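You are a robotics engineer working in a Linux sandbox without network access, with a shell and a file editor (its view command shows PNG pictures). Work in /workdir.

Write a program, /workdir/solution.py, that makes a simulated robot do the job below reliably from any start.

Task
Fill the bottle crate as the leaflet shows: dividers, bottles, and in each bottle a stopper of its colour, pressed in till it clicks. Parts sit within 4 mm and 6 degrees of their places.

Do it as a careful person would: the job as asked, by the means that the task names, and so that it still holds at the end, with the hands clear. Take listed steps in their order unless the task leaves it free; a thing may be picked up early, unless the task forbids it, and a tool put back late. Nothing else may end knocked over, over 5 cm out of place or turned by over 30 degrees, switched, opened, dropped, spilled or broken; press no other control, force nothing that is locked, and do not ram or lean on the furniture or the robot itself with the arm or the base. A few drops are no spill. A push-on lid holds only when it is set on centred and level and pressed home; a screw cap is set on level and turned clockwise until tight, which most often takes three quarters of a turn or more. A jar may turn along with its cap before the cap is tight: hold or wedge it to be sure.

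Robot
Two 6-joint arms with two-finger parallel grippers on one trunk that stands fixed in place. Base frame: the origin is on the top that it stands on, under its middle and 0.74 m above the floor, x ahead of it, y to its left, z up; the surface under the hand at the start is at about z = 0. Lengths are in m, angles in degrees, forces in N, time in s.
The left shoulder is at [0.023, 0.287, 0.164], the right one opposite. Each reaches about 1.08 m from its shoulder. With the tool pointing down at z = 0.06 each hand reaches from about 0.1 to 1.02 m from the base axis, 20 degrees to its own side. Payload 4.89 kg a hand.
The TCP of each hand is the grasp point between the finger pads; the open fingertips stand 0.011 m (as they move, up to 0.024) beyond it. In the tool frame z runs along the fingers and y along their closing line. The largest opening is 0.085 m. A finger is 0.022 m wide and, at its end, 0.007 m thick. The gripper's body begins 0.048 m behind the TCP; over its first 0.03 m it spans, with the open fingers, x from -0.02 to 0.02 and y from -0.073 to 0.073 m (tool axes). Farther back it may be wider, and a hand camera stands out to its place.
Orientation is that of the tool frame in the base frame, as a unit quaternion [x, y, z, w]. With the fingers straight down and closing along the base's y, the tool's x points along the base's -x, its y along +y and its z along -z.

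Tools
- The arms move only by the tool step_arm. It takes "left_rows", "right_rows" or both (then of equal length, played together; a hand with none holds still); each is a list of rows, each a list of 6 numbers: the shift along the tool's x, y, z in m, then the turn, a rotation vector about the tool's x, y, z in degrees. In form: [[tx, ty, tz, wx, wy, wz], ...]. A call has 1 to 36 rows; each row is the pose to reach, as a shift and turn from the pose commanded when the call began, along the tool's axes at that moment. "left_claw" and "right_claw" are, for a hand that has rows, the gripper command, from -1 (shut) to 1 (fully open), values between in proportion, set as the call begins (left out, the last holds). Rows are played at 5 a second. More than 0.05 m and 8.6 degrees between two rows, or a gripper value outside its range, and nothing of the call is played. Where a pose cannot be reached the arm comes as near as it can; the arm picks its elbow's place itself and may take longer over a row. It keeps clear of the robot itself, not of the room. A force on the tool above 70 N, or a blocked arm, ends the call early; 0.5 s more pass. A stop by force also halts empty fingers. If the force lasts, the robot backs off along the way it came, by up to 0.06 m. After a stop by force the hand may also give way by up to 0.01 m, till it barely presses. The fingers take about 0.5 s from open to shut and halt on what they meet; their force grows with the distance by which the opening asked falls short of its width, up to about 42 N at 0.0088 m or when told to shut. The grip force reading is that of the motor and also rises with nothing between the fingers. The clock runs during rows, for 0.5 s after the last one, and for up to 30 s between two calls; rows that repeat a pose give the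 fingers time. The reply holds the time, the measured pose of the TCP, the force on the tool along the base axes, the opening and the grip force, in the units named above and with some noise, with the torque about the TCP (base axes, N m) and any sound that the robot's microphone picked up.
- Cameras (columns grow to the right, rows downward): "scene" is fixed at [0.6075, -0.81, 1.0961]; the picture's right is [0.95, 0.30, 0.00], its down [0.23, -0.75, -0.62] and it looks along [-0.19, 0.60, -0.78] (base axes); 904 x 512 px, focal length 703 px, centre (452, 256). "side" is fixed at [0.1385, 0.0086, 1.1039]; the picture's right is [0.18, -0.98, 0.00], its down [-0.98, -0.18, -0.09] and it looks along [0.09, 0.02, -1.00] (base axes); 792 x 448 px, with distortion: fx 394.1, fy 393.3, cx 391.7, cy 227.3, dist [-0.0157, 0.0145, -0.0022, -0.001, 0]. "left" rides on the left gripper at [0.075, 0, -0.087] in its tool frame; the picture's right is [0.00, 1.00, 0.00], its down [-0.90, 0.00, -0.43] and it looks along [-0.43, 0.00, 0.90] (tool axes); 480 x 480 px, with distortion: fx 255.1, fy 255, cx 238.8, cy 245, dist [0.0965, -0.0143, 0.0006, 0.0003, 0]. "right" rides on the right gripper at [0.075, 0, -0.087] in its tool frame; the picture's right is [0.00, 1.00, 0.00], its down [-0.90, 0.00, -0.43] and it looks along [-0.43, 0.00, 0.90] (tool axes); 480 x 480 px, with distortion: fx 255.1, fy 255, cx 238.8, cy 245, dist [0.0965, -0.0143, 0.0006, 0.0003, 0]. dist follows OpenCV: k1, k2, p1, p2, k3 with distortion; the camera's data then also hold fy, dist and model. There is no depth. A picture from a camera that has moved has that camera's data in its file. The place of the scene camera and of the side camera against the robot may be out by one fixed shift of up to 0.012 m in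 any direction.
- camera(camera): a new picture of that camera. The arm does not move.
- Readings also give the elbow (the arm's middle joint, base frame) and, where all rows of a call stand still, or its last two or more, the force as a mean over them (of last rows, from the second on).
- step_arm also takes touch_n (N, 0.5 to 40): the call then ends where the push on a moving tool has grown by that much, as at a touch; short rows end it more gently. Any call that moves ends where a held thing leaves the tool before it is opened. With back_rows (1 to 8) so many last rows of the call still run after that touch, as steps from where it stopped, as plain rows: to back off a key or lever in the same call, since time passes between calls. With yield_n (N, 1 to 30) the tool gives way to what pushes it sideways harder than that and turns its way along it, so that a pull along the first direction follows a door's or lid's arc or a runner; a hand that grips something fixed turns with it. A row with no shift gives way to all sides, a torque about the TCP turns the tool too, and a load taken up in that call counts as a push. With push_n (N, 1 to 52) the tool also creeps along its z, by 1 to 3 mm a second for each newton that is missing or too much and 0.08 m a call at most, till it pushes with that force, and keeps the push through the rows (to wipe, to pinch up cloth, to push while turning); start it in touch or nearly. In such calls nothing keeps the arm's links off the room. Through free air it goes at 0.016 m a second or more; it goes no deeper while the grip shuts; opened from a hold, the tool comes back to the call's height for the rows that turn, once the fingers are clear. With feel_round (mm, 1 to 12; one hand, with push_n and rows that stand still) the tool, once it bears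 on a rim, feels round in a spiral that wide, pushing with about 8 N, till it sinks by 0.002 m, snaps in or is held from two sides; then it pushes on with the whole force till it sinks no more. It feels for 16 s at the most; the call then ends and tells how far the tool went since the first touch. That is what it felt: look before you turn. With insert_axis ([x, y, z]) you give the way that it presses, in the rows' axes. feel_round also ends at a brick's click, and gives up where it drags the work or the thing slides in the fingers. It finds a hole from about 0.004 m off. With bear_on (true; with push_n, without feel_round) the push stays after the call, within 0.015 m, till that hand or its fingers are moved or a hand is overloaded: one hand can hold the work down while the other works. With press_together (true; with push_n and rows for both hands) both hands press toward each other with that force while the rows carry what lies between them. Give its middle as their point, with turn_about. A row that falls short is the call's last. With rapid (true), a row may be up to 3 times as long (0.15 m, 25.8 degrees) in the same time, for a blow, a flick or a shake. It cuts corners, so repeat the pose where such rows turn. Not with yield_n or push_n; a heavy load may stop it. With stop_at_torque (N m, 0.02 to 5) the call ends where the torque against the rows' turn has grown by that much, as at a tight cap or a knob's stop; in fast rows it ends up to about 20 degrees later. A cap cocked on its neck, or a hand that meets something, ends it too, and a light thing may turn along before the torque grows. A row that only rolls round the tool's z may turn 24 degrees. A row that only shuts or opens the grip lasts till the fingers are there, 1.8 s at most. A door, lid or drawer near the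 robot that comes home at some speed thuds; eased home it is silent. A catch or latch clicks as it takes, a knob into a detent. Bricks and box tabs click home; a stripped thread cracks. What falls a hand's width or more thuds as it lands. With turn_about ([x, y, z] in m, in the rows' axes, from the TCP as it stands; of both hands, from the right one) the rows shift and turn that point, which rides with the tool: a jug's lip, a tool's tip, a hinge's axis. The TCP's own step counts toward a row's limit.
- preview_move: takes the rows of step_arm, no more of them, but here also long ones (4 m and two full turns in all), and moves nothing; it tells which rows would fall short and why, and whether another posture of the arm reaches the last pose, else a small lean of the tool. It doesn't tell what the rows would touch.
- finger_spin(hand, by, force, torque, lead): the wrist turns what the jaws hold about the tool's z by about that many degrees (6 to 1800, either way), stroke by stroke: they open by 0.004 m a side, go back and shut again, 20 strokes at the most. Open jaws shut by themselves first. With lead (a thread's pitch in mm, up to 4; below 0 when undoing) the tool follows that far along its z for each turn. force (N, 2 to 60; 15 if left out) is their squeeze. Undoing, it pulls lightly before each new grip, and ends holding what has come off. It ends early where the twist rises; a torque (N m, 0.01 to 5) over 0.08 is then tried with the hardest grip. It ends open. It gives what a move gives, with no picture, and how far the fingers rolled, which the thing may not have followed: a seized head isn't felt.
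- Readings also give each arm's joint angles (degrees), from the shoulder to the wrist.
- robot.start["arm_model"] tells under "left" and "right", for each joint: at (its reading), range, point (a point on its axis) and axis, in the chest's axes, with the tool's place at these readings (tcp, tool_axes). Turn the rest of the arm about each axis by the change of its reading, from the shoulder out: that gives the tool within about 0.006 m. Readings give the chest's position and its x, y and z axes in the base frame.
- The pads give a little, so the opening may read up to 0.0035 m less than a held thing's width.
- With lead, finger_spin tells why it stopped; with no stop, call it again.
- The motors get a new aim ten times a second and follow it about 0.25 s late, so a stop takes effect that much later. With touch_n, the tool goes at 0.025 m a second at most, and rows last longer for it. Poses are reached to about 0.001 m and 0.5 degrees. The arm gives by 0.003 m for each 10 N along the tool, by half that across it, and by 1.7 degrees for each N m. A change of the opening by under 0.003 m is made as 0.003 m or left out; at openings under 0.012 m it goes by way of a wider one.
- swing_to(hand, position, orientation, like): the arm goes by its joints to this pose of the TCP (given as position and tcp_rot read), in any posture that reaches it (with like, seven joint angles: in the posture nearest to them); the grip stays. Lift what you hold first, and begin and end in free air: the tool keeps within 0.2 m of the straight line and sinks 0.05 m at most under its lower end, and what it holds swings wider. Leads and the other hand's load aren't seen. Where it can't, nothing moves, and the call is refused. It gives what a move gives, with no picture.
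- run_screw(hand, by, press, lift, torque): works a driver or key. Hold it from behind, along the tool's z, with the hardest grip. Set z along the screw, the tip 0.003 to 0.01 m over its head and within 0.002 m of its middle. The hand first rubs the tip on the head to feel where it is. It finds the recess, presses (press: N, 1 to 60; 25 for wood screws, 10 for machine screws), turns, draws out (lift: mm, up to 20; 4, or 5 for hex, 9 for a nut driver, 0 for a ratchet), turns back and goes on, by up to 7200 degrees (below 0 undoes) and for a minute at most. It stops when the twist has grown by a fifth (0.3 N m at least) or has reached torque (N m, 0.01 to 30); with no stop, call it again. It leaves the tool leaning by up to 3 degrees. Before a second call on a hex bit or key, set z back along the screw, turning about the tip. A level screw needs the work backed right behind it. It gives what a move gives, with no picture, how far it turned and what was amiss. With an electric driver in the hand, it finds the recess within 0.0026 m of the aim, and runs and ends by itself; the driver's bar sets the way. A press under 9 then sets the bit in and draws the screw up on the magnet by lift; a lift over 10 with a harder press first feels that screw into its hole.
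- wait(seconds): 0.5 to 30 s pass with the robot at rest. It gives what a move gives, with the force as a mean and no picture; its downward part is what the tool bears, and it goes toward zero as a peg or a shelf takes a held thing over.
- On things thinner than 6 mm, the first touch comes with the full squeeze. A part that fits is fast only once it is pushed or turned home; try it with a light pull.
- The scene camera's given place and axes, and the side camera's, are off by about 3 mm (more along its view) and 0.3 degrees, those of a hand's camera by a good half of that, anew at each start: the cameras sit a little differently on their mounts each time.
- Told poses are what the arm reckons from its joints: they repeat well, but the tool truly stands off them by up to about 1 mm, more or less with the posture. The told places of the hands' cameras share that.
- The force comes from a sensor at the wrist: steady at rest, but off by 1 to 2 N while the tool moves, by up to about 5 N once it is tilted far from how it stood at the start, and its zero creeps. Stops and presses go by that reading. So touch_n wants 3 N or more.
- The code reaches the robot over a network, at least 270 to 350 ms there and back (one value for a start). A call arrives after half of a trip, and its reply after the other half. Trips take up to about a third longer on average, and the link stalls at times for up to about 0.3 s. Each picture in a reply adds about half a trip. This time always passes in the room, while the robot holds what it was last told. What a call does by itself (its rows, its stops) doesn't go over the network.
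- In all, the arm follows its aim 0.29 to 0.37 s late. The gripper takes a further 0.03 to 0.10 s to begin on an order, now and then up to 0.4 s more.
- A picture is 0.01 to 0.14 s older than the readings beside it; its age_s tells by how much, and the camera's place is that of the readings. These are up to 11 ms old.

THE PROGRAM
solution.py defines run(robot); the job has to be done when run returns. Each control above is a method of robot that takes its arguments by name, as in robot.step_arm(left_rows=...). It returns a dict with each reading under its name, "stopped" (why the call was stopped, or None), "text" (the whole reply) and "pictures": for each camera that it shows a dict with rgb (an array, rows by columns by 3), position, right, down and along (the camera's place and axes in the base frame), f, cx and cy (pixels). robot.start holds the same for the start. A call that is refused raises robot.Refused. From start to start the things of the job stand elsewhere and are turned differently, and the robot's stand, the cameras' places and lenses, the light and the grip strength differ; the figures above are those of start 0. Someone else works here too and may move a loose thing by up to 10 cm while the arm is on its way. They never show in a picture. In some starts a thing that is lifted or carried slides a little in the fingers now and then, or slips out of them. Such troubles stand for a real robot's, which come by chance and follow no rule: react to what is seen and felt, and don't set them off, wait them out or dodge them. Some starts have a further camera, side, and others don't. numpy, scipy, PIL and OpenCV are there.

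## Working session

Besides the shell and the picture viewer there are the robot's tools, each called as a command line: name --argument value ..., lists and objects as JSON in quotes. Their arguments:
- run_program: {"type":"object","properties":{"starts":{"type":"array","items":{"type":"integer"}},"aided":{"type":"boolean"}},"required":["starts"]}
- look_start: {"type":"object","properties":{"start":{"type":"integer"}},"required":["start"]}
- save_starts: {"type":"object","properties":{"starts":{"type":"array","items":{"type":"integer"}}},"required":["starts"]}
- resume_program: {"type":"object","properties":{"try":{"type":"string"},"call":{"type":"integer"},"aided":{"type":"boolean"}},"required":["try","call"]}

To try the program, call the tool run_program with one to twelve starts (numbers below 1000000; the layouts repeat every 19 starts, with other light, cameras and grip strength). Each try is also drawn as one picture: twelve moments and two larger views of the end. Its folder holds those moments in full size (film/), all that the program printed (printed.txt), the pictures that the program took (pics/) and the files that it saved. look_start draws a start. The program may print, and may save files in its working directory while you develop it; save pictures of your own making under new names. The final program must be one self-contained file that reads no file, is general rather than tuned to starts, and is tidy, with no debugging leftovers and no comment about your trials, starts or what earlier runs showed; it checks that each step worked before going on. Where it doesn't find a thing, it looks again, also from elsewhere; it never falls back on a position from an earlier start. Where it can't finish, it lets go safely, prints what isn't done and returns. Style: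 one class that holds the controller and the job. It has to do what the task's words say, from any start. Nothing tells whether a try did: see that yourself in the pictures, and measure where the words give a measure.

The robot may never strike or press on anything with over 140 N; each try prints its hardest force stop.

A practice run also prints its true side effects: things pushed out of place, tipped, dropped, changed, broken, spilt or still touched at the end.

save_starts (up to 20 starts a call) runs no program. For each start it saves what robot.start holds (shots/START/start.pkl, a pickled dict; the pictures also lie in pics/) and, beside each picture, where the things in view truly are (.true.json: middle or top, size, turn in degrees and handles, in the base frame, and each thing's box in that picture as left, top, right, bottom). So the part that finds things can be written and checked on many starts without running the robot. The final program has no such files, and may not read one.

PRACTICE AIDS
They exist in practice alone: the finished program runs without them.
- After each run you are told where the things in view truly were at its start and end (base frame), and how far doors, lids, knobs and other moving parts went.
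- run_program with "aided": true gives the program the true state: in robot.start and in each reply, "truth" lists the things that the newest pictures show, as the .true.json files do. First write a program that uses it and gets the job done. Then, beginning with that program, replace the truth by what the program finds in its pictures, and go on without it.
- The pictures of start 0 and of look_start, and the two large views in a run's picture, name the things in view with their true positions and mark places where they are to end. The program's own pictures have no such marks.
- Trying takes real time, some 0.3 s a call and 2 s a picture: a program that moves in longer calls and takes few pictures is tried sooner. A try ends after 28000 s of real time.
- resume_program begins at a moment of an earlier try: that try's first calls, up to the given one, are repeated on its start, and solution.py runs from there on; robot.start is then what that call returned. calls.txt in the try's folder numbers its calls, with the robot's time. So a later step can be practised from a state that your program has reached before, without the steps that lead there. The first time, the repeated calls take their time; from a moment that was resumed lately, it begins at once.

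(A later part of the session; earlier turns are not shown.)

```bash
cd /workdir && cat src/35_fit.py
```

```text
    # ------------------------------------------------------------------ measuring things by their edges

    @classmethod
    @functools.cache
    def edges_of(cls, kind):
        """Convex pieces whose outlines show as edges: the solid ones, and flat ones that face up."""
        if kind == "bottle":
            rings = cls.BOTTLE_NECK[-1:], cls.BOTTLE_MOUTH, cls.BOTTLE_BODY[-1:]
            return ([cls.lathe(cls.BOTTLE_BODY), cls.lathe(cls.BOTTLE_NECK[1:])],
                    [cls.lathe(ring) for ring in rings])
        if kind == "stopper":
            return ([cls.lathe(cls.STOPPER_HEAD), cls.lathe(cls.STOPPER_SHANK)],
                    [cls.lathe(cls.STOPPER_HEAD[-1:])])
        if kind == "pads":
            return [], [np.array([(-z, side * y, 0.011) for y in cls.PAD_Y for z in cls.PAD_Z])
                        for side in (-1, 1)]
        size = getattr(cls, kind.upper())
        tops = [size, size - (2 * cls.CRATE_WALL, 2 * cls.CRATE_WALL, 0)]
        return [cls.box(size)], [cls.box(top, low=1) for top in tops[:1 + (kind == "crate")]]

    def edge_points(self, view, thing):
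        """Points on the edges of a thing that the view shows, and the picture's normal at each."""
        eye = view.lens[:3, 3]
        solids, flats = ([self.apply(thing.pose, piece) for piece in pieces]
                         for pieces in self.edges_of(thing.kind))
        solids.sort(key=lambda piece: np.linalg.norm(piece.mean(axis=0) - eye))
        steepest = 0.95 if thing.kind == "stopper" else np.inf
        flats = [piece for piece in flats
                 if 0.15 < self.unit(eye - piece.mean(axis=0)) @ thing.pose[:3, 2] < steepest]
        points, normals = [], []
        for index, piece in enumerate(flats + solids):
            local = (piece - eye) @ view.lens[:3, :3]
            flat = np.float32(local[:, :2] / np.maximum(local[:, 2:], 0.002))
            hull = cv2.convexHull(flat * 100, returnPoints=False).ravel()
            loop = piece[np.r_[hull, hull[0]]]
            way = np.r_[0, np.cumsum(np.linalg.norm(np.diff(loop, axis=0), axis=1))]
            marks = np.arange(0, way[-1], np.linalg.norm(piece.mean(axis=0) - eye) / 160)
            here, before, after = (np.transpose([np.interp(marks + step, way, axis, period=way[-1])
                                                 for axis in loop.T]) for step in (0, -0.0008, 0.0008))
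            pixels = self.project(view, here)
            first = self.unit(pixels - self.project(view, before))
            second = self.unit(self.project(view, after) - pixels)
            hidden = ~view.free
            if index >= len(flats):
                hidden = hidden | self.paint(view, flats[:1] + solids[:index - len(flats)])
            clear = cv2.erode(np.uint8(~hidden), np.ones((5, 5)), borderValue=0)
            shown = (self.sample(clear, pixels[None])[0] > 0.99) & (np.sum(first * second, 1) > 0.9)
            points.append(here[shown])
            normals.append(self.unit(first + second)[shown] @ [[0, -1], [1, 0]])
        points, normals = np.concatenate(points), np.concatenate(normals)
        sight = eye - points
        shares = np.linspace(0, 0.8, 40)[:, None, None]
        shown = self.room_at(points + shares * sight, [thing]).min(axis=0) > 0.001
        return points[shown], normals[shown]

    def edge_strength(self, view, pixels, normals, offsets):
        """How fast the colour changes across each edge point, at each offset along its normal."""
        grid = pixels[:, None] + offsets[:, None] * normals[:, None]
        along = normals[:, None, ::-1] * (1, -1)
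        image = cv2.GaussianBlur(np.float32(view.rgb), (0, 0), 0.7)
        colours = np.mean([self.sample(image, grid + step * along) for step in (-1, 0, 1)], axis=0)
        change = np.gradient(colours, offsets, axis=1)
        change -= 0.6 * change.mean(axis=2, keepdims=True)
        return np.linalg.norm(change, axis=2) / (10 + np.sqrt(colours.mean(axis=(1, 2))))[:, None]

    def fit(self, view, thing, frame, spread):
        """Moves a thing until its edges lie on those in a view. Returns the share that do.

        spread: how far it may be off, as shifts along and turns about the axes of frame.
        """
        def pose_at(steps):
            return self.displaced(frame, steps * spread) @ relative

        relative, steps, share = np.linalg.solve(frame, thing.pose), np.zeros(6), 0
        offsets = np.arange(-20, 20.1, 0.25)
        for search in (True, False, False):
            points, normals = self.edge_points(view, thing)
            if len(points) < 20:
                return 0
            pixels, own = self.project(view, points), self.apply(np.linalg.inv(thing.pose), points)
            slopes = np.transpose([np.sum((self.project(view, self.apply(pose_at(steps + nudge), own))
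                                           - pixels) * normals, axis=1) for nudge in np.eye(6) / 50]) * 50
            weights = np.sum(slopes * np.linalg.solve(slopes.T @ slopes + np.eye(6), slopes.T).T, axis=1)
            weights = np.sqrt(weights / weights.mean())
            strength = self.edge_strength(view, pixels, normals, offsets)
            change = self.best_change(strength, offsets, slopes, weights) if search else np.zeros(6)
            for width in (1.2, 0.8, 0.8) if search else (0.8, 0.6, 0.6):
                gaps, firmness = self.nearest_edges(strength, offsets, slopes @ change)
                trust = weights * firmness / (1 + (gaps / width) ** 2) ** 2
                change += np.linalg.solve(slopes.T * trust @ slopes + np.eye(6),
                                          slopes.T @ (trust * gaps) - steps - change)
            steps += change
            thing.pose = pose_at(steps)
            share = np.average(firmness * np.exp(-gaps ** 2 / 2), weights=weights)
        return share

    @staticmethod
    def nearest_edges(strength, offsets, expected):
        """For each point the way to the nearest clear edge, and from 0 to 1 how clear that is."""
        left, middle, right = strength[:, :-2], strength[:, 1:-1], strength[:, 2:]
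        apart = offsets[1:-1] - expected[:, None]
        firmness = middle ** 2 / (middle ** 2 + 0.12 ** 2) * ((middle > left) & (middle >= right))
        pick = np.arange(len(expected)), np.argmax(firmness * np.exp(-apart ** 2 / 4), axis=1)
        fine = (right - left)[pick] / np.maximum((4 * middle - 2 * left - 2 * right)[pick], 1e-6)
        return apart[pick] + np.clip(fine, -0.5, 0.5) * (offsets[1] - offsets[0]), firmness[pick]

    def best_change(self, strength, offsets, slopes, weights):
        """The change of pose, in spreads, that puts the most points on edges: a narrowing search."""
        sharp = strength - ndimage.uniform_filter1d(strength, 33, axis=1) / 2
        worth = sharp / (np.abs(sharp) + 0.2) * weights[:, None] / len(weights)
        best = np.zeros((1, 6))
        for blur, scatter in zip((6, 5, 4, 3, 2, 2, 1), 0.62 ** np.arange(7)):
            smooth = ndimage.gaussian_filter1d(worth, blur, axis=1)
            tries = np.resize(best, (1500, 6))
            fresh = self.random.normal(size=tries.shape) * scatter
            tries = np.r_[best, tries + fresh * (self.random.uniform(size=tries.shape) < 0.7)]
            columns = np.int32(np.clip((tries @ slopes.T - offsets[0]) * 4 + 0.5, 0, len(offsets) - 1))
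            scores = smooth[np.arange(len(smooth)), columns].sum(axis=1) - 0.004 * np.sum(tries ** 2, 1)
            best = tries[np.argsort(-scores)[:25]]
        return best[0]

    def calibrate(self, view):
        """Finds how a camera truly sits on its hand, from the pads of the open fingers."""
        placed = view.tool @ self.pose(pitch=90)
        pads = SimpleNamespace(kind="pads", pose=placed)
        bare = SimpleNamespace(**{**vars(view), "free": np.ones_like(view.free)})
        share = self.fit(bare, pads, view.tool, (0.003, 0.002, 0.003, 0, 0, 0.2))
        if share > self.mount_trust[view.hand]:
            self.mount_trust[view.hand] = share
            lens = placed @ np.linalg.solve(pads.pose, view.lens)
            self.mount[view.hand] = np.linalg.solve(view.tool, lens)
            vars(view).update(vars(self.view_from(view.hand, self.joints(view.hand), view.tool)))

    def rests_near(self, view, thing):
        """The ways in which a part may rest on a level top with its middle on the same line of sight."""
        eye, middle = view.lens[:3, 3], self.middle_of(thing)
        own = self.apply(np.linalg.inv(thing.pose), middle)
        ground = self.ground_under(middle) * (middle[2] > 0.027)
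        rests = self.resting_poses(thing.kind, ground)
        if thing.kind == "divider" and ground != self.RACK[2]:
            rests[0] = self.pose((0, 0, ground))
        if thing.kind == "stopper":
            poses = [self.pose(yaw=self.yaw_of(thing.pose) + yaw) @ rest for rest in rests
                     for yaw in (range(0, 360, 30) if 1 < self.tilt_of(rest) < 179 else [0])]
        else:
            turns = self.turns_of(thing.kind, 3)
            poses = np.concatenate([self.pose(yaw=yaw) @ rest @ turns
                                    for rest in rests for yaw in range(0, 360, 2)])
            poses = [poses[np.argmax(np.sum(poses[:, :3, :3] * thing.pose[:3, :3], axis=(1, 2)))]]
        for pose in poses:
            at = self.apply(pose, own)
            pose[:2, 3] += (eye + (middle - eye) * (at[2] - eye[2]) / (middle[2] - eye[2]) - at)[:2]
        return poses

    def measure(self, thing, view):
        """Finds a thing's exact pose in a close view. Returns whether it shows there."""
        if thing not in self.things:
            return False
        before, loose_stopper = thing.pose, thing.kind == "stopper" and not thing.packed
        rise = 0.0015 * (thing.kind == "crate" or thing.packed and thing.kind != "bottle")
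        level = np.array([0.004, 0.004, rise, 0, 0, 12 if loose_stopper else 3])
        starts = [(pose, level) for pose in (self.rests_near(view, thing) if loose_stopper or thing.askew
                                             else [before])]
        if thing.askew:
            starts.append((before, np.repeat([0.003, 2.5], 3)))
        shares, poses = [], []
        for start, spread in starts:
            thing.pose = start
            shares.append(self.fit(view, thing, self.pose(self.middle_of(thing)), spread))
            poses.append(self.raised(thing.pose, (start[2, 3] - thing.pose[2, 3]) * (spread is level)))
        best, clues = 0, []
        if len(starts) > 1:
            clues = [self.clues(view, thing)] + [clue for _, clue in thing.clues]
            support = self.support(thing, np.array(poses), clues)
            if thing.askew and np.linalg.norm(self.offset(poses[0], poses[-1])[3:]) < 15:
                support[-1] = support[0]
            freedom = np.array([spread is not level for _, spread in starts])
            best = np.argmax(shares + 0.6 * support / max(support.max(), 1) - 0.08 * freedom)
        thing.measured = shares[best] > (0.65 if thing.kind == "divider" else 0.48)
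        thing.pose, thing.misses = (poses[best], 0) if thing.measured else (before, thing.misses)
        if thing.measured:
            self.orient(thing, before, clues[:1])
        self.follow_crate()
        return thing.measured

    def measure_load(self, hand, view):
        """Finds how the held part sits in the fingers: it may have slid down and turned in them.

        The further a guess is from how the part was taken, the better it has to fit.
        """
        load, best = self.held[hand], 0.5
        pivot = self.pose(self.apply(view.tool, (0, 0, 0.012)), self.yaw_of(view.tool))
        across, turn = (0.0008, 2) if load.thing.kind == "stopper" else (0.002, 4)
        firm, loose = (across, 0.001, 0.0012, 0.4, 0.5, 0.4), (across, 0.001, 0.003, 0.4, turn, 0.4)
        taken = view.tool @ load.grip
        guesses = (0, firm, 0), (0, loose, 0.04), (0.009, loose, 0.1), (0.018, loose, 0.1)
        for slide, spread, handicap in guesses:
            load.thing.pose = self.raised(taken, -slide)
            share = self.fit(view, load.thing, pivot, spread) - handicap
            risen = (load.thing.pose @ np.linalg.solve(taken, pivot) - pivot)[2, 3]
            if share > best and risen < 0.0025:
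                best, load.grip = share, np.linalg.solve(view.tool, load.thing.pose)
        load.thing.pose = view.tool @ load.grip
```

```bash
cd /workdir && cat src/50_job.py
```

```text
    # ------------------------------------------------------------------ handling parts

    @classmethod
    @functools.cache
    def holds_of(cls, kind):
        """The ways to hold a part, each with the tool's pose in the part's frame.

        hover: the distance from which the hand looks first. direct: whether it suits the part's seat.
        """
        def holds(width, site, past, hover, leans, direct, cost=0):
            return [SimpleNamespace(
                width=width, opening=width + 0.016, hover=hover, cost=cost,
                lean=lean, direct=direct and abs(lean) <= 45,
                tool=cls.backed_off(site @ cls.tool_pose((0, 0, 0), 0, lean), cls.fingertip(width) - past))
                for lean in leans]

        if kind == "divider":
            faces, corner = cls.pose((-0.025, 0, 0.048)), cls.pose((-0.034, 0, 0.056))
            edges = [cls.pose((x, 0, 0.032), 0, -90) @ cls.pose(yaw=yaw)
                     for x in (-0.045, -0.028) for yaw in (-90, 90)]
            return (holds(0.006, faces, 0.006, 0.07, (0,), True)
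                    + holds(0.006, faces, 0.006, 0.07, (-15,), True, cost=0.5)
                    + holds(0.006, faces, 0.006, 0.07, (7, 20, 30, -30), True, cost=1)
                    + holds(0.006, corner, 0.006, 0.07, (-45,), True, cost=1)
                    + [hold for site in edges
                       for hold in holds(0.064, site, 0.004, 0.07, (-75, -45, 0, 45, 75), False)])
        if kind == "bottle":
            neck, body = cls.pose((0, 0, 0.145)), cls.pose((0, 0, 0.06))
            return (holds(0.03, neck, 0.02, 0.065, range(-45, 46, 15), True)
                    + holds(0.05, body, 0.012, 0.07, (-75, -60, 60, 75), False))
        return holds(0.03, cls.pose((0, 0, 0.022)), 0.006, 0.055, range(-165, 181, 15), True)

    @classmethod
    @functools.cache
    def turns_of(cls, kind, step=15):
        """The turns about its own axis that leave a part as it is."""
        return np.array([cls.pose(yaw=yaw) for yaw in range(0, 360, 180 if kind == "divider" else step)])

    def workable(self, poses):
        """Which tool poses do not point up and are among those that close along the most level line."""
        slant = np.abs(poses[:, 2, 1])
        return (self.tilt_of(poses) > 100) & (slant < slant.min() + 0.12)

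    @staticmethod
    def target(pose, hover, around=(), cost=0, **more):
        """A pose for a part. hover: the height from which it is lowered. around: what it may touch."""
        return SimpleNamespace(pose=pose, hover=hover, around=around, cost=cost, **more)

    @staticmethod
    def aside_for(load):
        """How far beside its target a part hovers, along the tool's level axes, so that it hides nothing."""
        if load.thing.kind == "stopper" and load.hold.direct:
            return np.array([0.0015 * max(load.hold.lean, 0), 0, 0])
        return np.array([0.012, -0.015, 0]) * (load.thing.kind == "divider")

    def placings(self, hand, load, targets):
        """The ways to bring a load down on one of the targets, as options."""
        options, turns = [], self.turns_of(load.thing.kind)
        for target in targets:
            poses = target.pose @ turns @ np.linalg.inv(load.grip)
            usable = self.workable(poses)
            if not usable.any():
                continue
            heights = np.linspace(target.hover, 0, 4)
            tracks = np.array([[self.raised(pose, height) for height in heights] for pose in poses[usable]])
            for track in tracks:
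                aside = self.apply(self.pose(yaw=self.yaw_of(track[0])), self.aside_for(load))
                track[:2, :3, 3] += aside, aside / 2
            scene = dict(opening=load.hold.opening, ignore=[load.thing, *target.around])
            costs = self.rate(hand, tracks, load=load, **scene)
            leaving = self.rate(hand, self.backed_off(tracks[:, -1:], load.hold.hover), **scene)
            costs[np.isinf(leaving)] = np.inf
            options += [self.option(hand, track, cost, ignore=target.around, target=target, turn=turn)
                        for track, cost, turn in zip(tracks, costs + target.cost, turns[usable])]
        return options

    def grasps(self, part, targets, direct=False):
        """The ways to take a part that also let it be brought to one of the targets, as options."""
        options, ignore = [], [part, *self.things_under(part)]
        for hand, hold in itertools.product(self.HANDS, self.holds_of(part.kind)):
            poses = part.pose @ self.turns_of(part.kind) @ hold.tool
            poses = poses[self.workable(poses)]
            if direct and not hold.direct or not len(poses):
                continue
            tracks = np.array([self.grasp_track(part, hold, pose) for pose in poses])
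            costs = self.rate(hand, tracks, opening=hold.opening, ignore=ignore) + hold.cost
            costs += 0.25 * self.hold_uses[hand, id(hold)]
            rise = tracks[:, -1, 2, 3] - poses[:, 2, 3]
            costs += np.where(rise < 0.007, 150 * rise, np.inf)
            if np.isinf(costs).all():
                continue
            load = SimpleNamespace(thing=part, hold=hold, grip=np.linalg.inv(hold.tool))
            for placing in sorted(self.placings(hand, load, targets), key=lambda o: o.cost)[:1]:
                options += [self.option(hand, track, cost, hold.opening, ignore, placing.track[0],
                                        part=part, hold=hold)
                            for track, cost in zip(tracks, costs + placing.cost) if np.isfinite(cost)]
        return options

    def could_take(self, part, pose, targets, direct=False):
        """Whether there would be a grasp for a part if it were at another pose."""
        now, part.pose = part.pose, pose
        options = self.grasps(part, targets, direct)
        part.pose = now
        return bool(options)

    def things_under(self, part):
        """The wooden things whose tops are no higher than the part's lowest point."""
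        return [thing for thing in self.things if thing.kind in ("rack", "block", "crate")
                and getattr(self, thing.kind.upper())[2] < self.bottom_of(part) + 0.005]

    def grasp_track(self, part, hold, grasp):
        """Hover, half way, lifted and grasp. The grasp is raised until the fingers clear the ground."""
        spheres = self.gripper_spheres(hold.width)
        lowest = np.min(self.apply(grasp, spheres[:, :3])[:, 2] - spheres[:, 3])
        grasp = self.raised(grasp, max(self.bottom_of(part) + 0.0015 - lowest, 0))
        return np.array([self.backed_off(grasp, hold.hover), self.backed_off(grasp, hold.hover / 2),
                         self.raised(grasp, 0.025), grasp])

    def allowing_for_lag(self, hand, goal):
        """The pose to command so that the tool, which stands a little off its aim, gets to a goal."""
        return self.pose((self.aim[hand] - self.measured(hand))[:3, 3] * (1, 1, 0)) @ goal

    def pick(self, option, spots):
        """Looks at the part that the hand has come to, takes it and lifts it. Does nothing if the
        part rests otherwise than the grasp was planned for.

        spots: where it is to be set down, if it is not to go to its seat.
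        """
        hand, part, hold = option.hand, option.part, option.hold
        if not self.measure(part, self.look(hand)):
            self.doubt(part)
        if part.kind == "divider" and self.tilt_of(part.pose) < 25:
            part.pose = self.righted(part.pose)
        poses = part.pose @ self.turns_of(part.kind, 1) @ hold.tool
        nearest = np.argmin(np.abs(poses - option.track[-1]).sum(axis=(1, 2)))
        track = self.grasp_track(part, hold, poses[nearest])
        joints = self.joints_for(hand, track)
        gaps = self.clearance(hand, joints, hold.opening, ignore=option.ignore, other=None)
        shift = self.offset(option.track[-1], track[-1])
        if np.linalg.norm(shift[:3]) > 0.012 or np.linalg.norm(shift[3:]) > 15 or gaps.min() < 0.002:
            return
        self.move(hand, self.backed_off(track[-1], hold.hover * 0.7))
        if self.feel(hand, self.allowing_for_lag(hand, track[-1]), 0.005, 5) > 0.003:
            raise RuntimeError(f"the fingers met something on their way to the {part.kind}")
        self.set_fingers(hand, 0)
        if abs(self.opening(hand) - hold.width) > 0.0035:
            raise RuntimeError(f"the fingers did not close on the {part.kind}")
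        lift = max(self.ground_under(self.middle_of(part)) - self.bottom_of(part), 0) + 0.02
        back = [self.target(part.pose, lift + 0.02, self.known("rack"))] * bool(self.tilt_of(part.pose) < 2)
        self.held[hand] = SimpleNamespace(thing=part, hold=hold, grip=np.linalg.solve(track[-1], part.pose),
                                          spots=spots or back, tries=0 if spots else 3, jams=0, place=None)
        part.clues, part.packed, part.fallen, part.askew = [], False, False, False
        self.move(hand, self.raised(self.aim[hand], lift), stride=0.015)

    def righted(self, pose):
        """A leaning divider's pose once level fingers have shut on it. Tilted ones may jam it in its slot."""
        top = self.pose((0, 0, 0.8 * self.DIVIDER[2]))
        lean = np.degrees(np.arctan2(pose[2, 1], pose[2, 2]))
        return self.displaced(pose @ top, (0, 0, 0, -lean, 0, 0)) @ np.linalg.inv(top)

    def doubt(self, thing):
        """A thing did not show in a close view: the second time, it is taken off the map."""
        thing.misses += 1
        if thing.misses > 1 and not thing.packed:
            self.forget(thing)
        raise RuntimeError(f"the {thing.kind} does not show where it should be")

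    def release(self, hand, pose):
        """Lets go of a part that has come to rest at a pose, draws back and looks that it stays."""
        load, self.held[hand] = self.held[hand], None
        load.thing.pose = pose
        load.thing.fallen = load.thing.askew = bool(load.thing.kind == "divider" and self.tilt_of(pose) > 30)
        self.set_fingers(hand, load.hold.opening)
        self.move(hand, self.backed_off(self.aim[hand], load.hold.hover))
        if not self.measure(load.thing, self.look(hand)) and not load.thing.packed:
            self.lose(hand, load.thing, "did not stay as it was set down")

    def stands_for(self, part):
        """The places where a part can be set down, as lists of targets, the most useful ones first."""
        if part.kind == "divider":
            return [self.spots_near(part, self.pose()), self.spots_at_crate()]
        return [self.spots_near(part, rest) for rest in self.resting_poses(part.kind)[:3]]

    def spots_at_crate(self):
        """A divider cannot be righted in one grip. On end against the crate's wall, it can be taken anew."""
        crate, on_end = self.crate(), self.resting_poses("divider")[-1]
        inside = [self.pose((self.CELL_PITCH / 2, side * 0.042, self.CRATE_FLOOR), side * 90, 9)
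                  for side in (-1, 1)]
        outside = [self.pose((side * (self.CRATE[0] / 2 + 0.016), y, 0), 90 + side * 90, 9)
                   for side in (-1, 1) for y in (-0.03, 0.03)]
        return [self.target(crate.pose @ foot @ self.pose(yaw=yaw) @ on_end, 0.09, [crate], cost)
                for feet, cost in ((inside, 0), (outside, 1)) for foot in feet for yaw in (-90, 90)]

    def openness(self, part):
        """How good a place each cell of the table is for a part: free, well seen and within reach."""
        room = self.room_at(self.cells, [part])
        from_feet = np.minimum(*(np.linalg.norm(self.cells - foot, axis=-1) for foot in self.foot.values()))
        low, high = self.table_edges
        inner = np.all((self.cells[..., :2] > low + 0.1) & (self.cells[..., :2] < high - 0.15), axis=-1)
        worth = (np.minimum(room, 0.14) + np.minimum(from_feet, 0.3) - self.unseen / 5
                 - 0.2 * np.linalg.norm((self.cells - part.pose[:3, 3])[..., :2], axis=-1))
        return np.where(inner & (room > 0.05), worth, -np.inf)

    def spots_near(self, part, rest):
        """Free places on the table on which a part can be left in a resting pose, as targets."""
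        worth, targets = self.openness(part), []
        round_about = part.kind != "divider" and abs(rest[2, 2]) > 0.99
        for rank in range(5):
            cell = self.cells[np.unravel_index(np.argmax(worth), worth.shape)]
            worth[np.linalg.norm(self.cells - cell, axis=-1) < 0.11] = -np.inf
            targets += [self.target(self.pose((*cell[:2], 0), yaw) @ rest, 0.04, cost=0.2 * rank)
                        for yaw in range(0, 360, 360 if round_about else 45)]
        return targets

    def carry(self, hand, targets):
        """Takes the held part over the best of the targets. Returns that option, or None.

        The more often a step has called for this, the less readily the same hold is chosen again.
        """
        load = self.held[hand]
        self.hold_uses[hand, id(load.hold)] += 1
        return self.go_to_best(self.placings(hand, load, targets))

    def goal_for(self, option, place):
        """The tool's pose that brings the held part, as it now sits in the fingers, to a place.

        None if that is far from what the option was planned for, or if the arm has no room for it.
        """
        load = self.held[option.hand]
        goal = place @ np.linalg.inv(load.grip)
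        track = [self.raised(goal, height) for height in np.linspace(option.target.hover, 0, 4)]
        gaps = self.clearance(option.hand, self.joints_for(option.hand, track), load.hold.opening, load,
                              option.ignore, other=None)
        shift = self.offset(option.track[-1], goal)
        return goal if np.linalg.norm(shift[:3]) < 0.012 and gaps.min() > 0 else None

    def put_down(self, hand):
        """Sets the held part down where it is meant to go, or else in any way that it can. The fingers
        first open just enough for it to settle between them."""
        load = self.held[hand]
        for spots, _ in itertools.product((load.spots, *self.stands_for(load.thing)), range(2)):
            option = self.carry(hand, spots)
            if option is None:
                continue
            self.measure_load(hand, self.look(hand))
            place = option.target.pose @ option.turn
            goal = self.goal_for(option, place)
            if goal is not None:
                self.move(hand, self.raised(goal, option.target.hover - 0.015))
                self.feel(hand, self.raised(goal, -0.006), 0.002, 4)
                self.set_fingers(hand, load.hold.width + 0.0065)
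                return self.release(hand, place)
        self.feel(hand, self.raised(self.aim[hand], -0.005 - self.bottom_of(load.thing)), 0.005, 4)
        self.held[hand] = None
        self.set_fingers(hand, load.hold.opening)
        self.move(hand, self.backed_off(self.aim[hand], load.hold.hover))
        self.lose(hand, load.thing, "had to be let go where it was")

    def ways_out(self, part, ignore, target):
< truncated lines 261-312 >
...):
            return
        if option.pinch:
            self.feel(hand, touch, 0.003, 4)
            self.set_fingers(hand, 0)
            self.feel(hand, self.raised(option.move @ self.aim[hand], 0.003), 0.004, 8)
            self.set_fingers(hand, option.opening)
        elif self.feel(hand, self.raised(touch, -0.012), 0.002, 3):
            way = self.between(self.aim[hand], option.move @ self.aim[hand], np.linspace(0, 1, 36))
            self.play(hand, way, push_n=6 if part.kind == "divider" else 4)
        part.pose, part.clues, part.measured = option.move @ part.pose, [], False
        self.move(hand, self.raised(self.aim[hand], 0.07), opening=0.05)
        if not self.measure(part, self.look(hand)):
            self.forget(part)

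    # ------------------------------------------------------------------ the job

    def seats(self):
        """The leaflet's steps. The crate's x runs from left to right, as the robot sees it.

        entry: how deep the part goes into its seat.
        """
        pitch, floor = self.CELL_PITCH, self.CRATE_FLOOR
        seats = [SimpleNamespace(kind="divider", colour=None, pose=self.pose((x, 0, floor), 90), entry=0.062)
                 for x in (-pitch / 2, pitch / 2)]
        for kind, height, entry in (("bottle", floor, 0.064), ("stopper", floor + self.STOPPER_SEAT, 0.014)):
            seats += [SimpleNamespace(kind=kind, colour=colour, entry=entry,
                                      pose=self.pose((column * pitch, y, height)))
                      for column, colour in enumerate(self.COLUMNS, -1) for y in (pitch / 2, -pitch / 2)]
        return seats

    def crate(self):
        return max(self.need("crate"), key=lambda thing: thing.quality)

    def occupant(self, seat, kind=None):
        """The part that sits in a seat, or the one of another kind in the same cell."""
        place = self.crate().pose @ seat.pose
        for thing in self.known(kind or seat.kind, seat.colour):
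            if thing.packed and np.linalg.norm(self.offset(place, thing.pose)[:2]) < 0.02:
                return thing
        return None

    def target_for(self, seat):
        """Where a seat is now; base is the thing that takes the part."""
        crate = self.crate()
        if seat.kind == "stopper":
            bottle = self.occupant(seat, "bottle")
            if bottle is None:
                raise RuntimeError("the stopper's bottle is not in its cell")
            mouth = self.raised(bottle.pose, self.STOPPER_SEAT)
            return self.target(mouth, seat.entry + 0.05, [bottle], base=bottle)
        dividers = [thing for thing in self.known("divider") if thing.packed]
        return self.target(crate.pose @ seat.pose, seat.entry + 0.03, [crate, *dividers], base=crate)

    def fetch(self, seat):
        """Picks up a part for a seat, or else something that has to be set down anew first."""
        parts = self.need(seat.kind, seat.colour, lambda thing: not thing.packed)
        target = self.target_for(seat)
        for options, spots in self.plans(parts, target):
            option = self.go_to_best(options)
            if option:
                return self.pick(option, spots)
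        for part in parts:
            if part.kind == "stopper" or self.bottom_of(part) + 0.03 > self.middle_of(part)[2]:
                option = self.go_to_best(self.pulls(part, target))
                if option:
                    return self.drag(part, option)
        for part in parts:
            self.forget(part)
        raise RuntimeError(f"no {seat.kind} can be reached")

    def plans(self, parts, target):
        """Grasps to try, each with the spots where the thing is then set down, if it is."""
        direct = [self.grasps(part, [target], direct=True) for part in parts]
        for options in sorted(filter(None, direct), key=lambda options: min(o.cost for o in options)):
            yield options, []
        for thing, spots, handy in self.detours(parts):
            if self.grasps(thing, spots):
                spots = [spot for spot in spots
                         if not handy or self.could_take(thing, spot.pose, [target], direct=True)]
                yield self.grasps(thing, spots), spots

    def detours(self, parts):
        """Things to set down elsewhere, each with the spots for it and whether these have to be handy
        for the seat: a part that has to be turned upright, or a bottle that stands in the way."""
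        upset = [part for part in parts if self.tilt_of(part.pose) > 30]
        yield from ((part, spots, True) for part in upset for spots in self.stands_for(part))
        centres = np.array([*self.foot.values(), *(part.pose[:3, 3] for part in parts)])
        distances = {t.serial: np.linalg.norm(centres - t.pose[:3, 3], axis=1).min() for t in self.things}
        for bottle in sorted(self.known("bottle"), key=lambda t: distances[t.serial]):
            if not bottle.packed and bottle not in parts and distances[bottle.serial] < 0.15:
                yield bottle, self.spots_near(bottle, self.pose()), False
        upright = [part for part in parts if part not in upset]
        yield from ((part, spots, True) for part in upright for spots in self.stands_for(part))
        yield from ((part, spots, False) for part in upset for spots in self.stands_for(part))

    def way_in(self, load, goal, entry):
        """The tool's poses from just above a seat into its mouth.

        A divider goes in corner first and bears on that groove's end, so that the other corner fits.
        """
        if load.thing.kind != "divider":
            return [self.raised(goal, entry + height) for height in (0.006, -0.008)]
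        side = np.sign(np.linalg.inv(load.grip)[0, 3])
        corner = load.grip @ self.pose((side * self.DIVIDER[0] / 2, 0, 0.005))
        return [self.raised(goal, entry + height) @ corner @ self.pose((side * push, 0, 0), 0, side * tilt)
                @ np.linalg.inv(corner)
                for height, push, tilt in ((0.006, -0.002, 6), (-0.005, -0.002, 6), (-0.005, 0.001, 6),
                                           (-0.005, 0.001, 0), (-0.011, 0.0007, 0))]

    def lower_into(self, hand, goal, entry):
        """Lowers the held part by touch; where it lands on the rim, it tries beside that spot.

        Returns how far above its seat the part has stopped.
        """
        load = self.held[hand]
        self.move(hand, self.raised(self.way_in(load, goal, entry)[0], 0.002), stride=0.015)
        goal = self.allowing_for_lag(hand, goal)
        level = self.pose(yaw=self.yaw_of(goal))[:3, :3]
        snug = load.thing.kind == "divider"
        for shift in np.array(self.ROUND_GROOVE if snug else self.ROUND_MOUTH) / 1000:
            start, *way = self.way_in(load, self.pose(level @ shift) @ goal, entry)
            way[-1] = self.raised(way[-1], -shift[2])
            if shift.any():
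                self.move(hand, start)
            if self.feel(hand, way, 0.001, 4) < 0.002:
                break
        else:
            return entry
        end = self.raised(way[-1], goal[2, 3] - way[-1][2, 3])
        for height, stride, touch in ((0.005, 0.003, 20 if snug else 5), (-0.005, 0.001, 5)):
            short = height + self.feel(hand, self.raised(end, height), stride, touch)
            if short > height + 0.001:
                break
        return short

    def insert(self, hand, seat):
        """Brings the held part over its seat, lines it up by sight and lowers it in.

        A divider that keeps stopping half way is upside down: it is to be laid flat and taken anew.
        """
        load, target = self.held[hand], self.target_for(seat)
        load.tries -= 1
        load.place = None
        option = self.carry(hand, [target])
        if option is None:
            raise RuntimeError(f"no free way to the {seat.kind}'s seat")
        view = self.look(hand)
        if not self.measure(target.base, view):
            self.doubt(target.base)
        self.measure_load(hand, view)
        place = self.target_for(seat).pose @ option.turn
        goal = self.goal_for(option, place)
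        if goal is None:
            load.tries += 1
            return
        load.place, clicks = place, self.clicks
        short = self.lower_into(hand, goal, seat.entry)
        load.jams += seat.kind == "divider" and 0.02 < short < 0.036
        if load.jams > 1 and short > 0.012:
            toppling = self.pose((0, 0, 0.002), 90, 35) @ self.pose(yaw=-90)
            load.tries, load.spots = 0, self.spots_near(load.thing, toppling)
        if short > (0.012 if seat.kind == "divider" else 0.006):
            raise RuntimeError(f"the {seat.kind} stopped {short * 1000:.0f} mm above its seat")
        load.thing.packed, load.thing.home = True, seat.kind == "stopper" and self.clicks > clicks
        self.release(hand, place)

    def go_over(self, part, point, yaws, opening, around):
        """Takes a hand over a point of a packed part, with the fingers straight down. Returns that option."""
        ignore = [part, around]
        tracks = np.array([[self.raised(self.tool_pose(point, yaw), height) for height in (0.05, 0.025, 0)]
                           for yaw in yaws])
        scene = dict(opening=max(opening, 0.02), ignore=ignore)
        option = self.go_to_best([self.option(hand, track, cost, opening, ignore) for hand in self.HANDS
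                                  for track, cost in zip(tracks, self.rate(hand, tracks, **scene))])
        if option is None:
            raise RuntimeError(f"no free way down to the {part.kind}")
        return option

    def straighten(self, stopper, target):
        """Rights a stopper that is cocked in its bottle: the fingers shut on its head twice, crosswise."""
        stopper.pose, yaws, opening = target.pose, range(0, 360, 15), 0.06
        head = self.apply(target.pose, (0, 0, 0.016 + self.fingertip(0.03)))
        for _ in range(2):
            option = self.go_over(stopper, head, yaws, opening, target.base)
            if self.feel(option.hand, self.allowing_for_lag(option.hand, option.track[-1]), 0.004, 4) < 0.005:
                self.set_fingers(option.hand, 0)
                self.set_fingers(option.hand, opening)
            self.move(option.hand, option.track[0])
            yaws = [self.yaw_of(option.track[0]) + turn for turn in (-90, 90)]

    def press_home(self, part, seat):
        """Presses a packed part with the shut fingertips: a divider lightly, to be sure that it is
        flush, and a stopper harder and harder until it clicks. One that stands too high is righted first."""
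        def is_home():
            return self.clicks > clicks if stopper else self.measured(hand)[2, 3] < above[2] + 0.003

        stopper = part.kind == "stopper"
        above = (*part.pose[:2, 3], self.shapes_of([part])[0][:, 2].max() + self.fingertip(0))
        option = self.go_over(part, above, range(0, 360, 15), 0, self.crate())
        hand, clicks = option.hand, self.clicks
        proud = self.feel(hand, self.raised(option.track[-1], -0.008), 0.003, 4) - 0.008
        if proud < -0.006:
            self.lose(hand, part, "is not in its seat")
        part.straightened = stopper and proud > 0.006 and not part.straightened
        if part.straightened:
            self.move(hand, option.track[0])
            return self.straighten(part, self.target_for(seat))
        for force in (12, 22, 32, 42, 52) if stopper else (12,):
            if not is_home():
                self.play(hand, [self.aim[hand]] * 8, push_n=force)
        part.home = is_home()
        self.move(hand, option.track[0])
        if stopper and not part.home:
            raise RuntimeError("the stopper did not click")
        if not part.home:
            self.lose(hand, part, "sticks out of its seat")

    def recover(self):
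        """After trouble: empty fingers open, a hand that is down among things rises, and what has
        fallen is looked for."""
        if self.last_pose is not None:
            hand, start = self.last_pose
            self.failed_poses.append(self.last_pose)
            self.last_pose = None
            if not self.held[hand] and self.opening(hand) < 0.07:
                self.set_fingers(hand, self.opening(hand) + 0.014)
            if np.linalg.norm(self.offset(self.aim[hand], start)[:3]) < 0.12:
                self.move(hand, self.raised(self.aim[hand], max(start[2, 3] - self.aim[hand][2, 3], 0)))
        if self.lost:
            (hand, part, seat_pose), self.lost = self.lost, None
            self.robot.wait(seconds=2)
            if seat_pose is not None:
                part.pose, part.packed = seat_pose, True
                self.things.append(part)
                if not self.measure(part, self.look(hand)):
                    self.forget(part)
            self.explore(self.all_found)

    def advance(self, seat):
        """Takes the next action toward filling a seat. Returns whether it is filled."""
        if not self.surveyed:
            self.survey()
        hand = next((hand for hand in self.HANDS if self.held[hand]), None)
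        part = None if hand else self.occupant(seat)
        if hand and self.held[hand].tries:
            self.insert(hand, seat)
        elif hand:
            self.put_down(hand)
        elif part is None:
            self.fetch(seat)
        elif seat.kind != "bottle" and not part.home:
            self.press_home(part, seat)
        else:
            return True
        return False

    def complete(self, seat):
        """Works on one step until it is done. Returns whether it is."""
        self.failed_poses, self.hold_uses = [], collections.Counter()
        troubled, troubles = False, 0
        for _ in range(40):
            try:
                if troubled:
                    self.recover()
                troubled = False
                if self.advance(seat):
                    return True
            except Exception as trouble:
                troubled, troubles = True, troubles + 1
                print(f"Trying again: {trouble}.")
                if troubles > 12:
                    break
        return False

    def withdraw(self):
        """Sets down what is still held and takes both hands up, clear of everything."""
        for hand in self.HANDS:
            try:
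                self.recover()
                if self.held[hand]:
                    self.put_down(hand)
                poses = self.skeleton(hand, self.rest_postures(hand)[:6])[0]
                self.go_to_best([self.option(hand, pose[None], rank) for rank, pose in enumerate(poses)])
            except Exception as trouble:
                print(f"The {hand} hand could not be withdrawn: {trouble}.")

    def run(self):
        left = list(itertools.dropwhile(self.complete, self.seats()))
        self.withdraw()
        names = [" ".join(filter(None, (seat.colour, seat.kind))) for seat in left]
        print("Not done: " + ", ".join(names) + "." if left else "The crate is filled.")
```

```bash
cd /workdir && cat src/00_head.py && cat t_meas.py t_load2.py data.py
```

```text
"""Fills the liqueur crate as its leaflet shows: dividers, bottles, stoppers."""
import collections
import functools
import itertools
import re
from types import SimpleNamespace

import cv2
import numpy as np
from scipy import ndimage
from scipy.optimize import least_squares
from scipy.spatial.transform import Rotation


class CrateFiller:
    """Controller and job. Lengths are in m, angles in degrees, poses are 4 x 4 matrices.

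    The hand cameras keep a map of the things on the table. Each part is measured from close by before
    it is taken, and again together with its seat before it goes in by touch. A step that does not work
    out raises RuntimeError; the job then looks again and retries.

    The records that are passed around:
        thing   an entry of the map: kind, colour and pose; packed once it sits in the crate, home once
                it has been pressed in, fallen if it may lie on other things, askew if it may also lean
        view    a picture of a hand's camera, with the pose of its lens
        load    what a hand holds: the thing, the hold, and grip, the thing's pose in the tool frame
        seat    a step of the leaflet: a sort of part and its pose in the crate
        target  a pose in the base frame at which a part can be set down
        option  a short track of tool poses for one hand, with its cost
    """

    HANDS = ("left", "right")

    # The arm's links.
    SHOULDER_HEIGHT, UPPER_ARM, FOREARM = 0.164, 0.425, 0.392
    WRIST_SIDE, WRIST_LINK, WRIST_TO_TCP = 0.134, 0.1, 0.242
    ARM_FOOT, FULL_OPENING = ((0.082, 0), (0.082, 0.1)), 0.085

    # Angles of shoulder and elbow that hold the hand high over the table.
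    HIGH_POSTURES = ((0, 85), (-20, 100), (-12, 70), (15, 45), (-38, 105), (-20, 50))

    # The light side face of a finger's pad in the tool frame, with the fingers fully open.
    PAD_Y, PAD_Z = (0.044, 0.0491), (-0.0268, 0.0069)

    # The parts. Round ones are given as (radius, height) from the foot up.
    CRATE = np.array([0.204, 0.142, 0.07])
    CRATE_FLOOR, CRATE_WALL, CELL_PITCH = 0.008, 0.012, 0.062
    DIVIDER = np.array([0.127, 0.006, 0.064])
    RACK = np.array([0.1, 0.096, 0.026])
    RACK_FLOOR = 0.012
    BLOCK = np.array([0.17, 0.118, 0.02])
    LEAFLET = np.array([0.42, 0.186, 0.265])
    BOTTLE_BODY = ((0.0238, 0), (0.025, 0.003), (0.025, 0.088), (0.0244, 0.0955), (0.0222, 0.103),
                   (0.0195, 0.109), (0.0153, 0.1142))
    BOTTLE_NECK = ((0.013, 0.117), (0.0147, 0.142), (0.0142, 0.15))
    BOTTLE_MOUTH = ((0.0088, 0.15),)
    STOPPER_HEAD = ((0.015, 0.014), (0.015, 0.0278), (0.0135, 0.03))
    STOPPER_SHANK = ((0.0075, 0), (0.009, 0.002), (0.009, 0.014))
    STOPPER_LYING_TILT, STOPPER_SEAT = 62, 0.136

    # The table's brown as log(g^2 / (r b)) and log(r / b) / 2, before a camera's own cast is known.
    TABLE_TONE = (-0.14, 0.23)
    PALE = {"wood", "cream", "milk", "paper"}

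    # So many pixels show plainly on which side a divider has its slot.
    PLAIN_SLOT = 40

    # Where a part is tried until it finds its seat, in mm: along the tool's x and y, and higher up.
    ROUND_GROOVE = ((0, 0, 0), (0, 1.3, 0), (0, -1.3, 0), (0, 0, 9), (2, 0, 0), (-2, 0, 0),
                    (0, 2.4, 0), (0, -2.4, 0))
    ROUND_MOUTH = ((0, 0, 0), (2, 0, 0), (-2, 0, 0), (0, 2, 0), (0, -2, 0), (4, 0, 0), (-4, 0, 0))

    # The leaflet's columns from left to right, which is also the order of its steps.
    COLUMNS = ("cream", "red", "green")

    # The sorts of parts, as kind and colour. There are two of each.
    PARTS = (("divider", None), *itertools.product(("bottle", "stopper"), COLUMNS))

    # The things on the table, from the smallest up.
    KINDS = ("stopper", "divider", "bottle", "rack", "block", "crate", "leaflet")

    def __init__(self, robot):
        self.robot = robot
        self.state = robot.start
        model = robot.start["arm_model"]
        self.foot = {h: np.array(model[h]["point"][0]) * [1, 1, 0] for h in self.HANDS}
        self.mirror = {"left": np.array([1.0, -1, 1]), "right": np.ones(3)}
        self.joint_range = {h: np.delete(model[h]["range"], 2, axis=0).T for h in self.HANDS}
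        self.aim = {h: self.measured(h) for h in self.HANDS}
        self.told_mount = {h: np.linalg.solve(self.aim[h], self.lens_pose(robot.start["pictures"][h]))
                           for h in self.HANDS}
        self.mount = dict(self.told_mount)
        self.rays = {h: self.rays_of(robot.start["pictures"][h]) for h in self.HANDS}
        self.mount_trust = dict.fromkeys(self.HANDS, 0.7)
        self.held = dict.fromkeys(self.HANDS)
        self.random = np.random.default_rng(0)
        self.things = []
        self.surveyed = False
        self.fallen = set()
        self.lost = None
        self.crate_frame = self.pose(yaw=-90)
        self.table_tones = {h: [] for h in self.HANDS}
        self.serial = itertools.count()
        self.clicks = 0
        self.last_pose = None
        self.failed_poses = []
        self.hold_uses = collections.Counter()
        self.cells = np.stack(np.meshgrid(np.arange(0, 0.85, 0.02), np.arange(-0.8, 0.9, 0.02), [0.02],
                                          indexing="ij"), axis=-1)[:, :, 0]
        self.unseen = np.ones(self.cells.shape[:2])
        self.table_votes = np.zeros((2, *self.unseen.shape))
        self.table_edges = np.zeros((2, 2))
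        self.walls = np.max([self.arm_extent(h) for h in self.HANDS], axis=0) + 0.03

    # ------------------------------------------------------------------ poses

    @staticmethod
    def pose(position=(0, 0, 0), yaw=0.0, pitch=0.0):
        """A frame turned about z by yaw, then about its own y by pitch."""
        frame = np.eye(4)
        frame[:3, :3] = Rotation.from_euler("ZY", [yaw, pitch], degrees=True).as_matrix()
        frame[:3, 3] = position
        return frame

    @classmethod
    def tool_pose(cls, position, yaw=0.0, lean=0.0):
        """The tool pointing down; with lean above 0 its fingers swing to the camera's side."""
        return cls.pose(position, yaw, 180 + lean)

    @classmethod
    def raised(cls, frame, height):
        return cls.pose((0, 0, height)) @ frame

    @classmethod
    def backed_off(cls, frame, distance):
        return frame @ cls.pose((0, 0, -distance))

    @staticmethod
    def apply(frame, points):
        return np.asarray(points, float) @ frame[:3, :3].T + frame[:3, 3]

    @staticmethod
    def offset(start, end):
        """Shift and rotation vector that lead from one pose to another, in the first one's axes."""
        step = np.linalg.solve(start, end)
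        return np.r_[step[:3, 3], Rotation.from_matrix(step[:3, :3]).as_rotvec(degrees=True)]

    @staticmethod
    def displaced(frame, offset):
        step = np.eye(4)
        step[:3, :3] = Rotation.from_rotvec(offset[3:], degrees=True).as_matrix()
        step[:3, 3] = offset[:3]
        return frame @ step

    @classmethod
    def between(cls, start, end, shares):
        offset = cls.offset(start, end)
        return np.array([cls.displaced(start, offset * share) for share in shares])

    @staticmethod
    def yaw_of(frame):
        return np.degrees(np.arctan2(-frame[0, 1], frame[1, 1]))

    @staticmethod
    def tilt_of(frame):
        return np.degrees(np.arccos(np.clip(frame[..., 2, 2], -1, 1)))

import sys
from data import *
out=[]
for path in sys.argv[1:]:
    d=job(path); c=filler(d)
    for i,sh in enumerate(d['shots']):
        if not sh['tag'].startswith('stopper') or not ({'pick','insert','release'}&set(sh['caller'][-2:])): continue
        restore(c,sh); v=mkview(c,sh)
        T=[t for t in sh['truth'] if t['name'].endswith('stopper')]
        for x in c.things: x.packed=sh['flags'][x.serial][2]
        S=[x for x in c.things if x.kind=='stopper']; x=min(S,key=lambda x:np.linalg.norm(x.pose[:3,3]-v.tool[:3,3]))
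        if sh['held']: x.pose=v.tool@sh['held'][1]
        facing=c.unit(v.lens[:3,3]-c.apply(x.pose,(0,0,0.03)))@x.pose[:3,2]
        if facing<0.85 or not T: continue
        sp=np.array([0.004,0.004,0,0,0,12]) if not sh['held'] else np.array([0.0008,0.001,0.003,0.4,2,0.4])
        s=c.fit(v,x,c.pose(c.middle_of(x),c.yaw_of(v.tool)),sp); m=c.apply(x.pose,(0,0,0.015)); e=min((m-t['centre'] for t in T),key=np.linalg.norm)
        print(path[5:],i,sh['caller'][-2],x.colour,'facing %.2f share %.2f'%(facing,s),(e*1e3).round(1))
from data import *; from t_fit import truth_of; import sys,glob
np.set_printoptions(suppress=True,linewidth=200,precision=1)
rows=[]
for r in sys.argv[2:]:
    d=job(r); c=filler(d); last=None
    for k,sh in enumerate(d['shots']):
        if sh['caller'][-2]=='insert' and sh['tag'].startswith(sys.argv[1]) and last=='pick' and sh['truth']:
            v=restore(c,sh); L=c.held[v.hand]; b=L.grip.copy()
            try: e0,t=truth_of(c,sh,L.thing)
            except Exception: continue
            log=[]; fit=type(c).fit
            def spy(view,thing,*a):
                s=fit(c,view,thing,*a); e,_=truth_of(c,sh,thing); log.append(f"{s:.2f} dz{e[2]:.1f} t{c.tilt_of(thing.pose):.0f}"); return s
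            c.fit=spy
            c.measure_load(v.hand,v); e,t=truth_of(c,sh,L.thing)
            dt=c.tilt_of(L.thing.pose)-t['tilt']; rows.append([*e0,*e,dt])
            if abs(dt)>2.5 or np.abs(e).max()>3 or np.abs(e0).max()>3.5: print(r[5:],k,'lean %.0f'%(180-c.tilt_of(v.tool)),log,'before',e0,'after',e,'tilt %.1f'%c.tilt_of(L.thing.pose),t['tilt'])
        last=sh['caller'][-2]
print(sys.argv[1],len(rows),'rms before/after/tilt',np.sqrt(np.mean(np.square(rows),0)))
import pickle,glob,re,numpy as np,cv2
def runs():
    out={}
    for f in sorted(glob.glob('runs/00[57]_start*/shots.pkl')):
        out[int(re.search(r'start(\d+)',f).group(1))]=f
    return dict(sorted(out.items()))
def load(s): return pickle.load(open(runs()[s],'rb'))
def alltruth(d):
    T={}
    for r in [d['start']]+d['shots']:
        for t in r['truth']:
            if not any(u['name']==t['name'] and np.linalg.norm(np.subtract(u['centre'],t['centre']))<.01 for u in T.values()): T[len(T)]=t
    return list(T.values())
def bgr(p): return np.ascontiguousarray(p['rgb'][...,::-1])
from types import SimpleNamespace
def filler(d,cls=None):
    import core
    c=(cls or core.CrateFiller)(SimpleNamespace(start=d['start']))
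    for h in c.HANDS:
        v=c.view_from(h,c.joints(h),c.measured(h)); v.rgb=d['start']['pictures'][h]['rgb']; c.calibrate(v)
    return c
def mkview(c,sh):
    c.state=sh['state']; h=sh['hand']; p=sh['pic']
    v=c.view_from(h,c.joints(h),c.lens_pose(p)@np.linalg.inv(c.told_mount[h])); v.rgb=p['rgb']; return v
PAL={'table':(50,50,70),'divider':(0,110,255),'wood':(255,120,0),'paper':(150,150,150),'red':(0,0,255),'green':(0,220,0),'cream':(255,255,255)}
def classimg(v):
    im=np.zeros(v.rgb.shape,np.float32)
    for k,col in PAL.items():
        m=v.maps[k][...,None]; im=im*(1-m)+m*np.array(col)
    im[~v.free]*=0.3
    return np.uint8(im)
def compare(c,T):
    """matches things with truth: returns list of (name, err mm, tilt pair), missing, ghosts"""
    out=[];miss=[];used=[]
    for t in T:
        w=t['name'].split(); kind=w[-1]; col=w[0] if kind in('bottle','stopper') else None
        C=[x for x in c.known(kind,col) if x not in used]
        d=[np.array(t['centre'])-c.apply(x.pose,[0,0,t['size'][2]/2]) for x in C]
        n=[np.linalg.norm(v) for v in d]
        if C and min(n)<(0.08 if kind=='leaflet' else 0.03):
            i=int(np.argmin(n)); x=C[i]; used.append(x)
            out.append((kind,col,np.round(-d[i]*1e3,1),round(float((c.yaw_of(x.pose)-t['yaw']+90)%180-90),1),int(round(c.tilt_of(x.pose))),t['tilt'],x))
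        else: miss.append((t['name'],t['centre'][:2]))
    return out,miss,[(x.kind,x.colour,np.round(x.pose[:2,3],2).tolist(),int(c.tilt_of(x.pose))) for x in c.things if x not in used]
def overlay(c,v,things=None):
    im=np.ascontiguousarray(np.uint8(255*(v.rgb[...,::-1]/255)**0.8))
    for x in things or c.things:
        for sh in c.shapes_of([x]):
            if np.max((sh-v.lens[:3,3])@v.lens[:3,2])>0:
                cv2.polylines(im,[cv2.convexHull(np.int32(np.clip(c.project(v,sh),-3000,3000)*16))],True,(255,255,0) if x.kind!='stopper' else (255,0,255),1,cv2.LINE_AA,4)
    return im
def job(path):
    """full-job recording with pictures attached"""
    d=pickle.load(open(path+'/shots.pkl','rb')); files=[f for f in sorted(glob.glob(path+'/pics/*.png')) if not f.split('/')[-1].startswith('000')]
    for sh,f in zip(d['shots'],files): sh['pic']['rgb']=cv2.imread(f)[...,::-1].copy(); sh['file']=f
    return d
def restore(c,sh):
    """puts the recorded map into a filler; returns the view"""
    c.things=[]
    for kind,col,P,serial in sh['things']: x=c.new_thing(kind,col); x.pose=P.copy(); x.serial=serial; c.things.append(x)
    c.held=dict.fromkeys(c.HANDS); h=sh['hand']
    v=mkview(c,sh)
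    if sh['held']:
        x=[t for t in c.things if t.serial==sh['held'][0]][0]; c.held[h]=SimpleNamespace(thing=x,grip=sh['held'][1].copy(),width=c.opening(h)); x.pose=v.tool@c.held[h].grip
    for x in c.things:
        x.packed=x.kind in('divider','bottle','stopper') and x not in c.loads() and any(np.all(np.abs(np.linalg.solve(k.pose,x.pose)[:2,3])<c.CRATE[:2]/2) for k in c.known('crate'))
    for k in c.known('crate'): c.crate_frame=k.pose
    c.classify(v); c.chart(v); return v
def zoom(im,centre,w,s):
    x,y=np.clip(np.int32(centre)-w//2,0,np.array(im.shape[1::-1])-w); return cv2.resize(im[y:y+w,x:x+w],None,fx=s,fy=s,interpolation=cv2.INTER_CUBIC),np.array([x,y])
```

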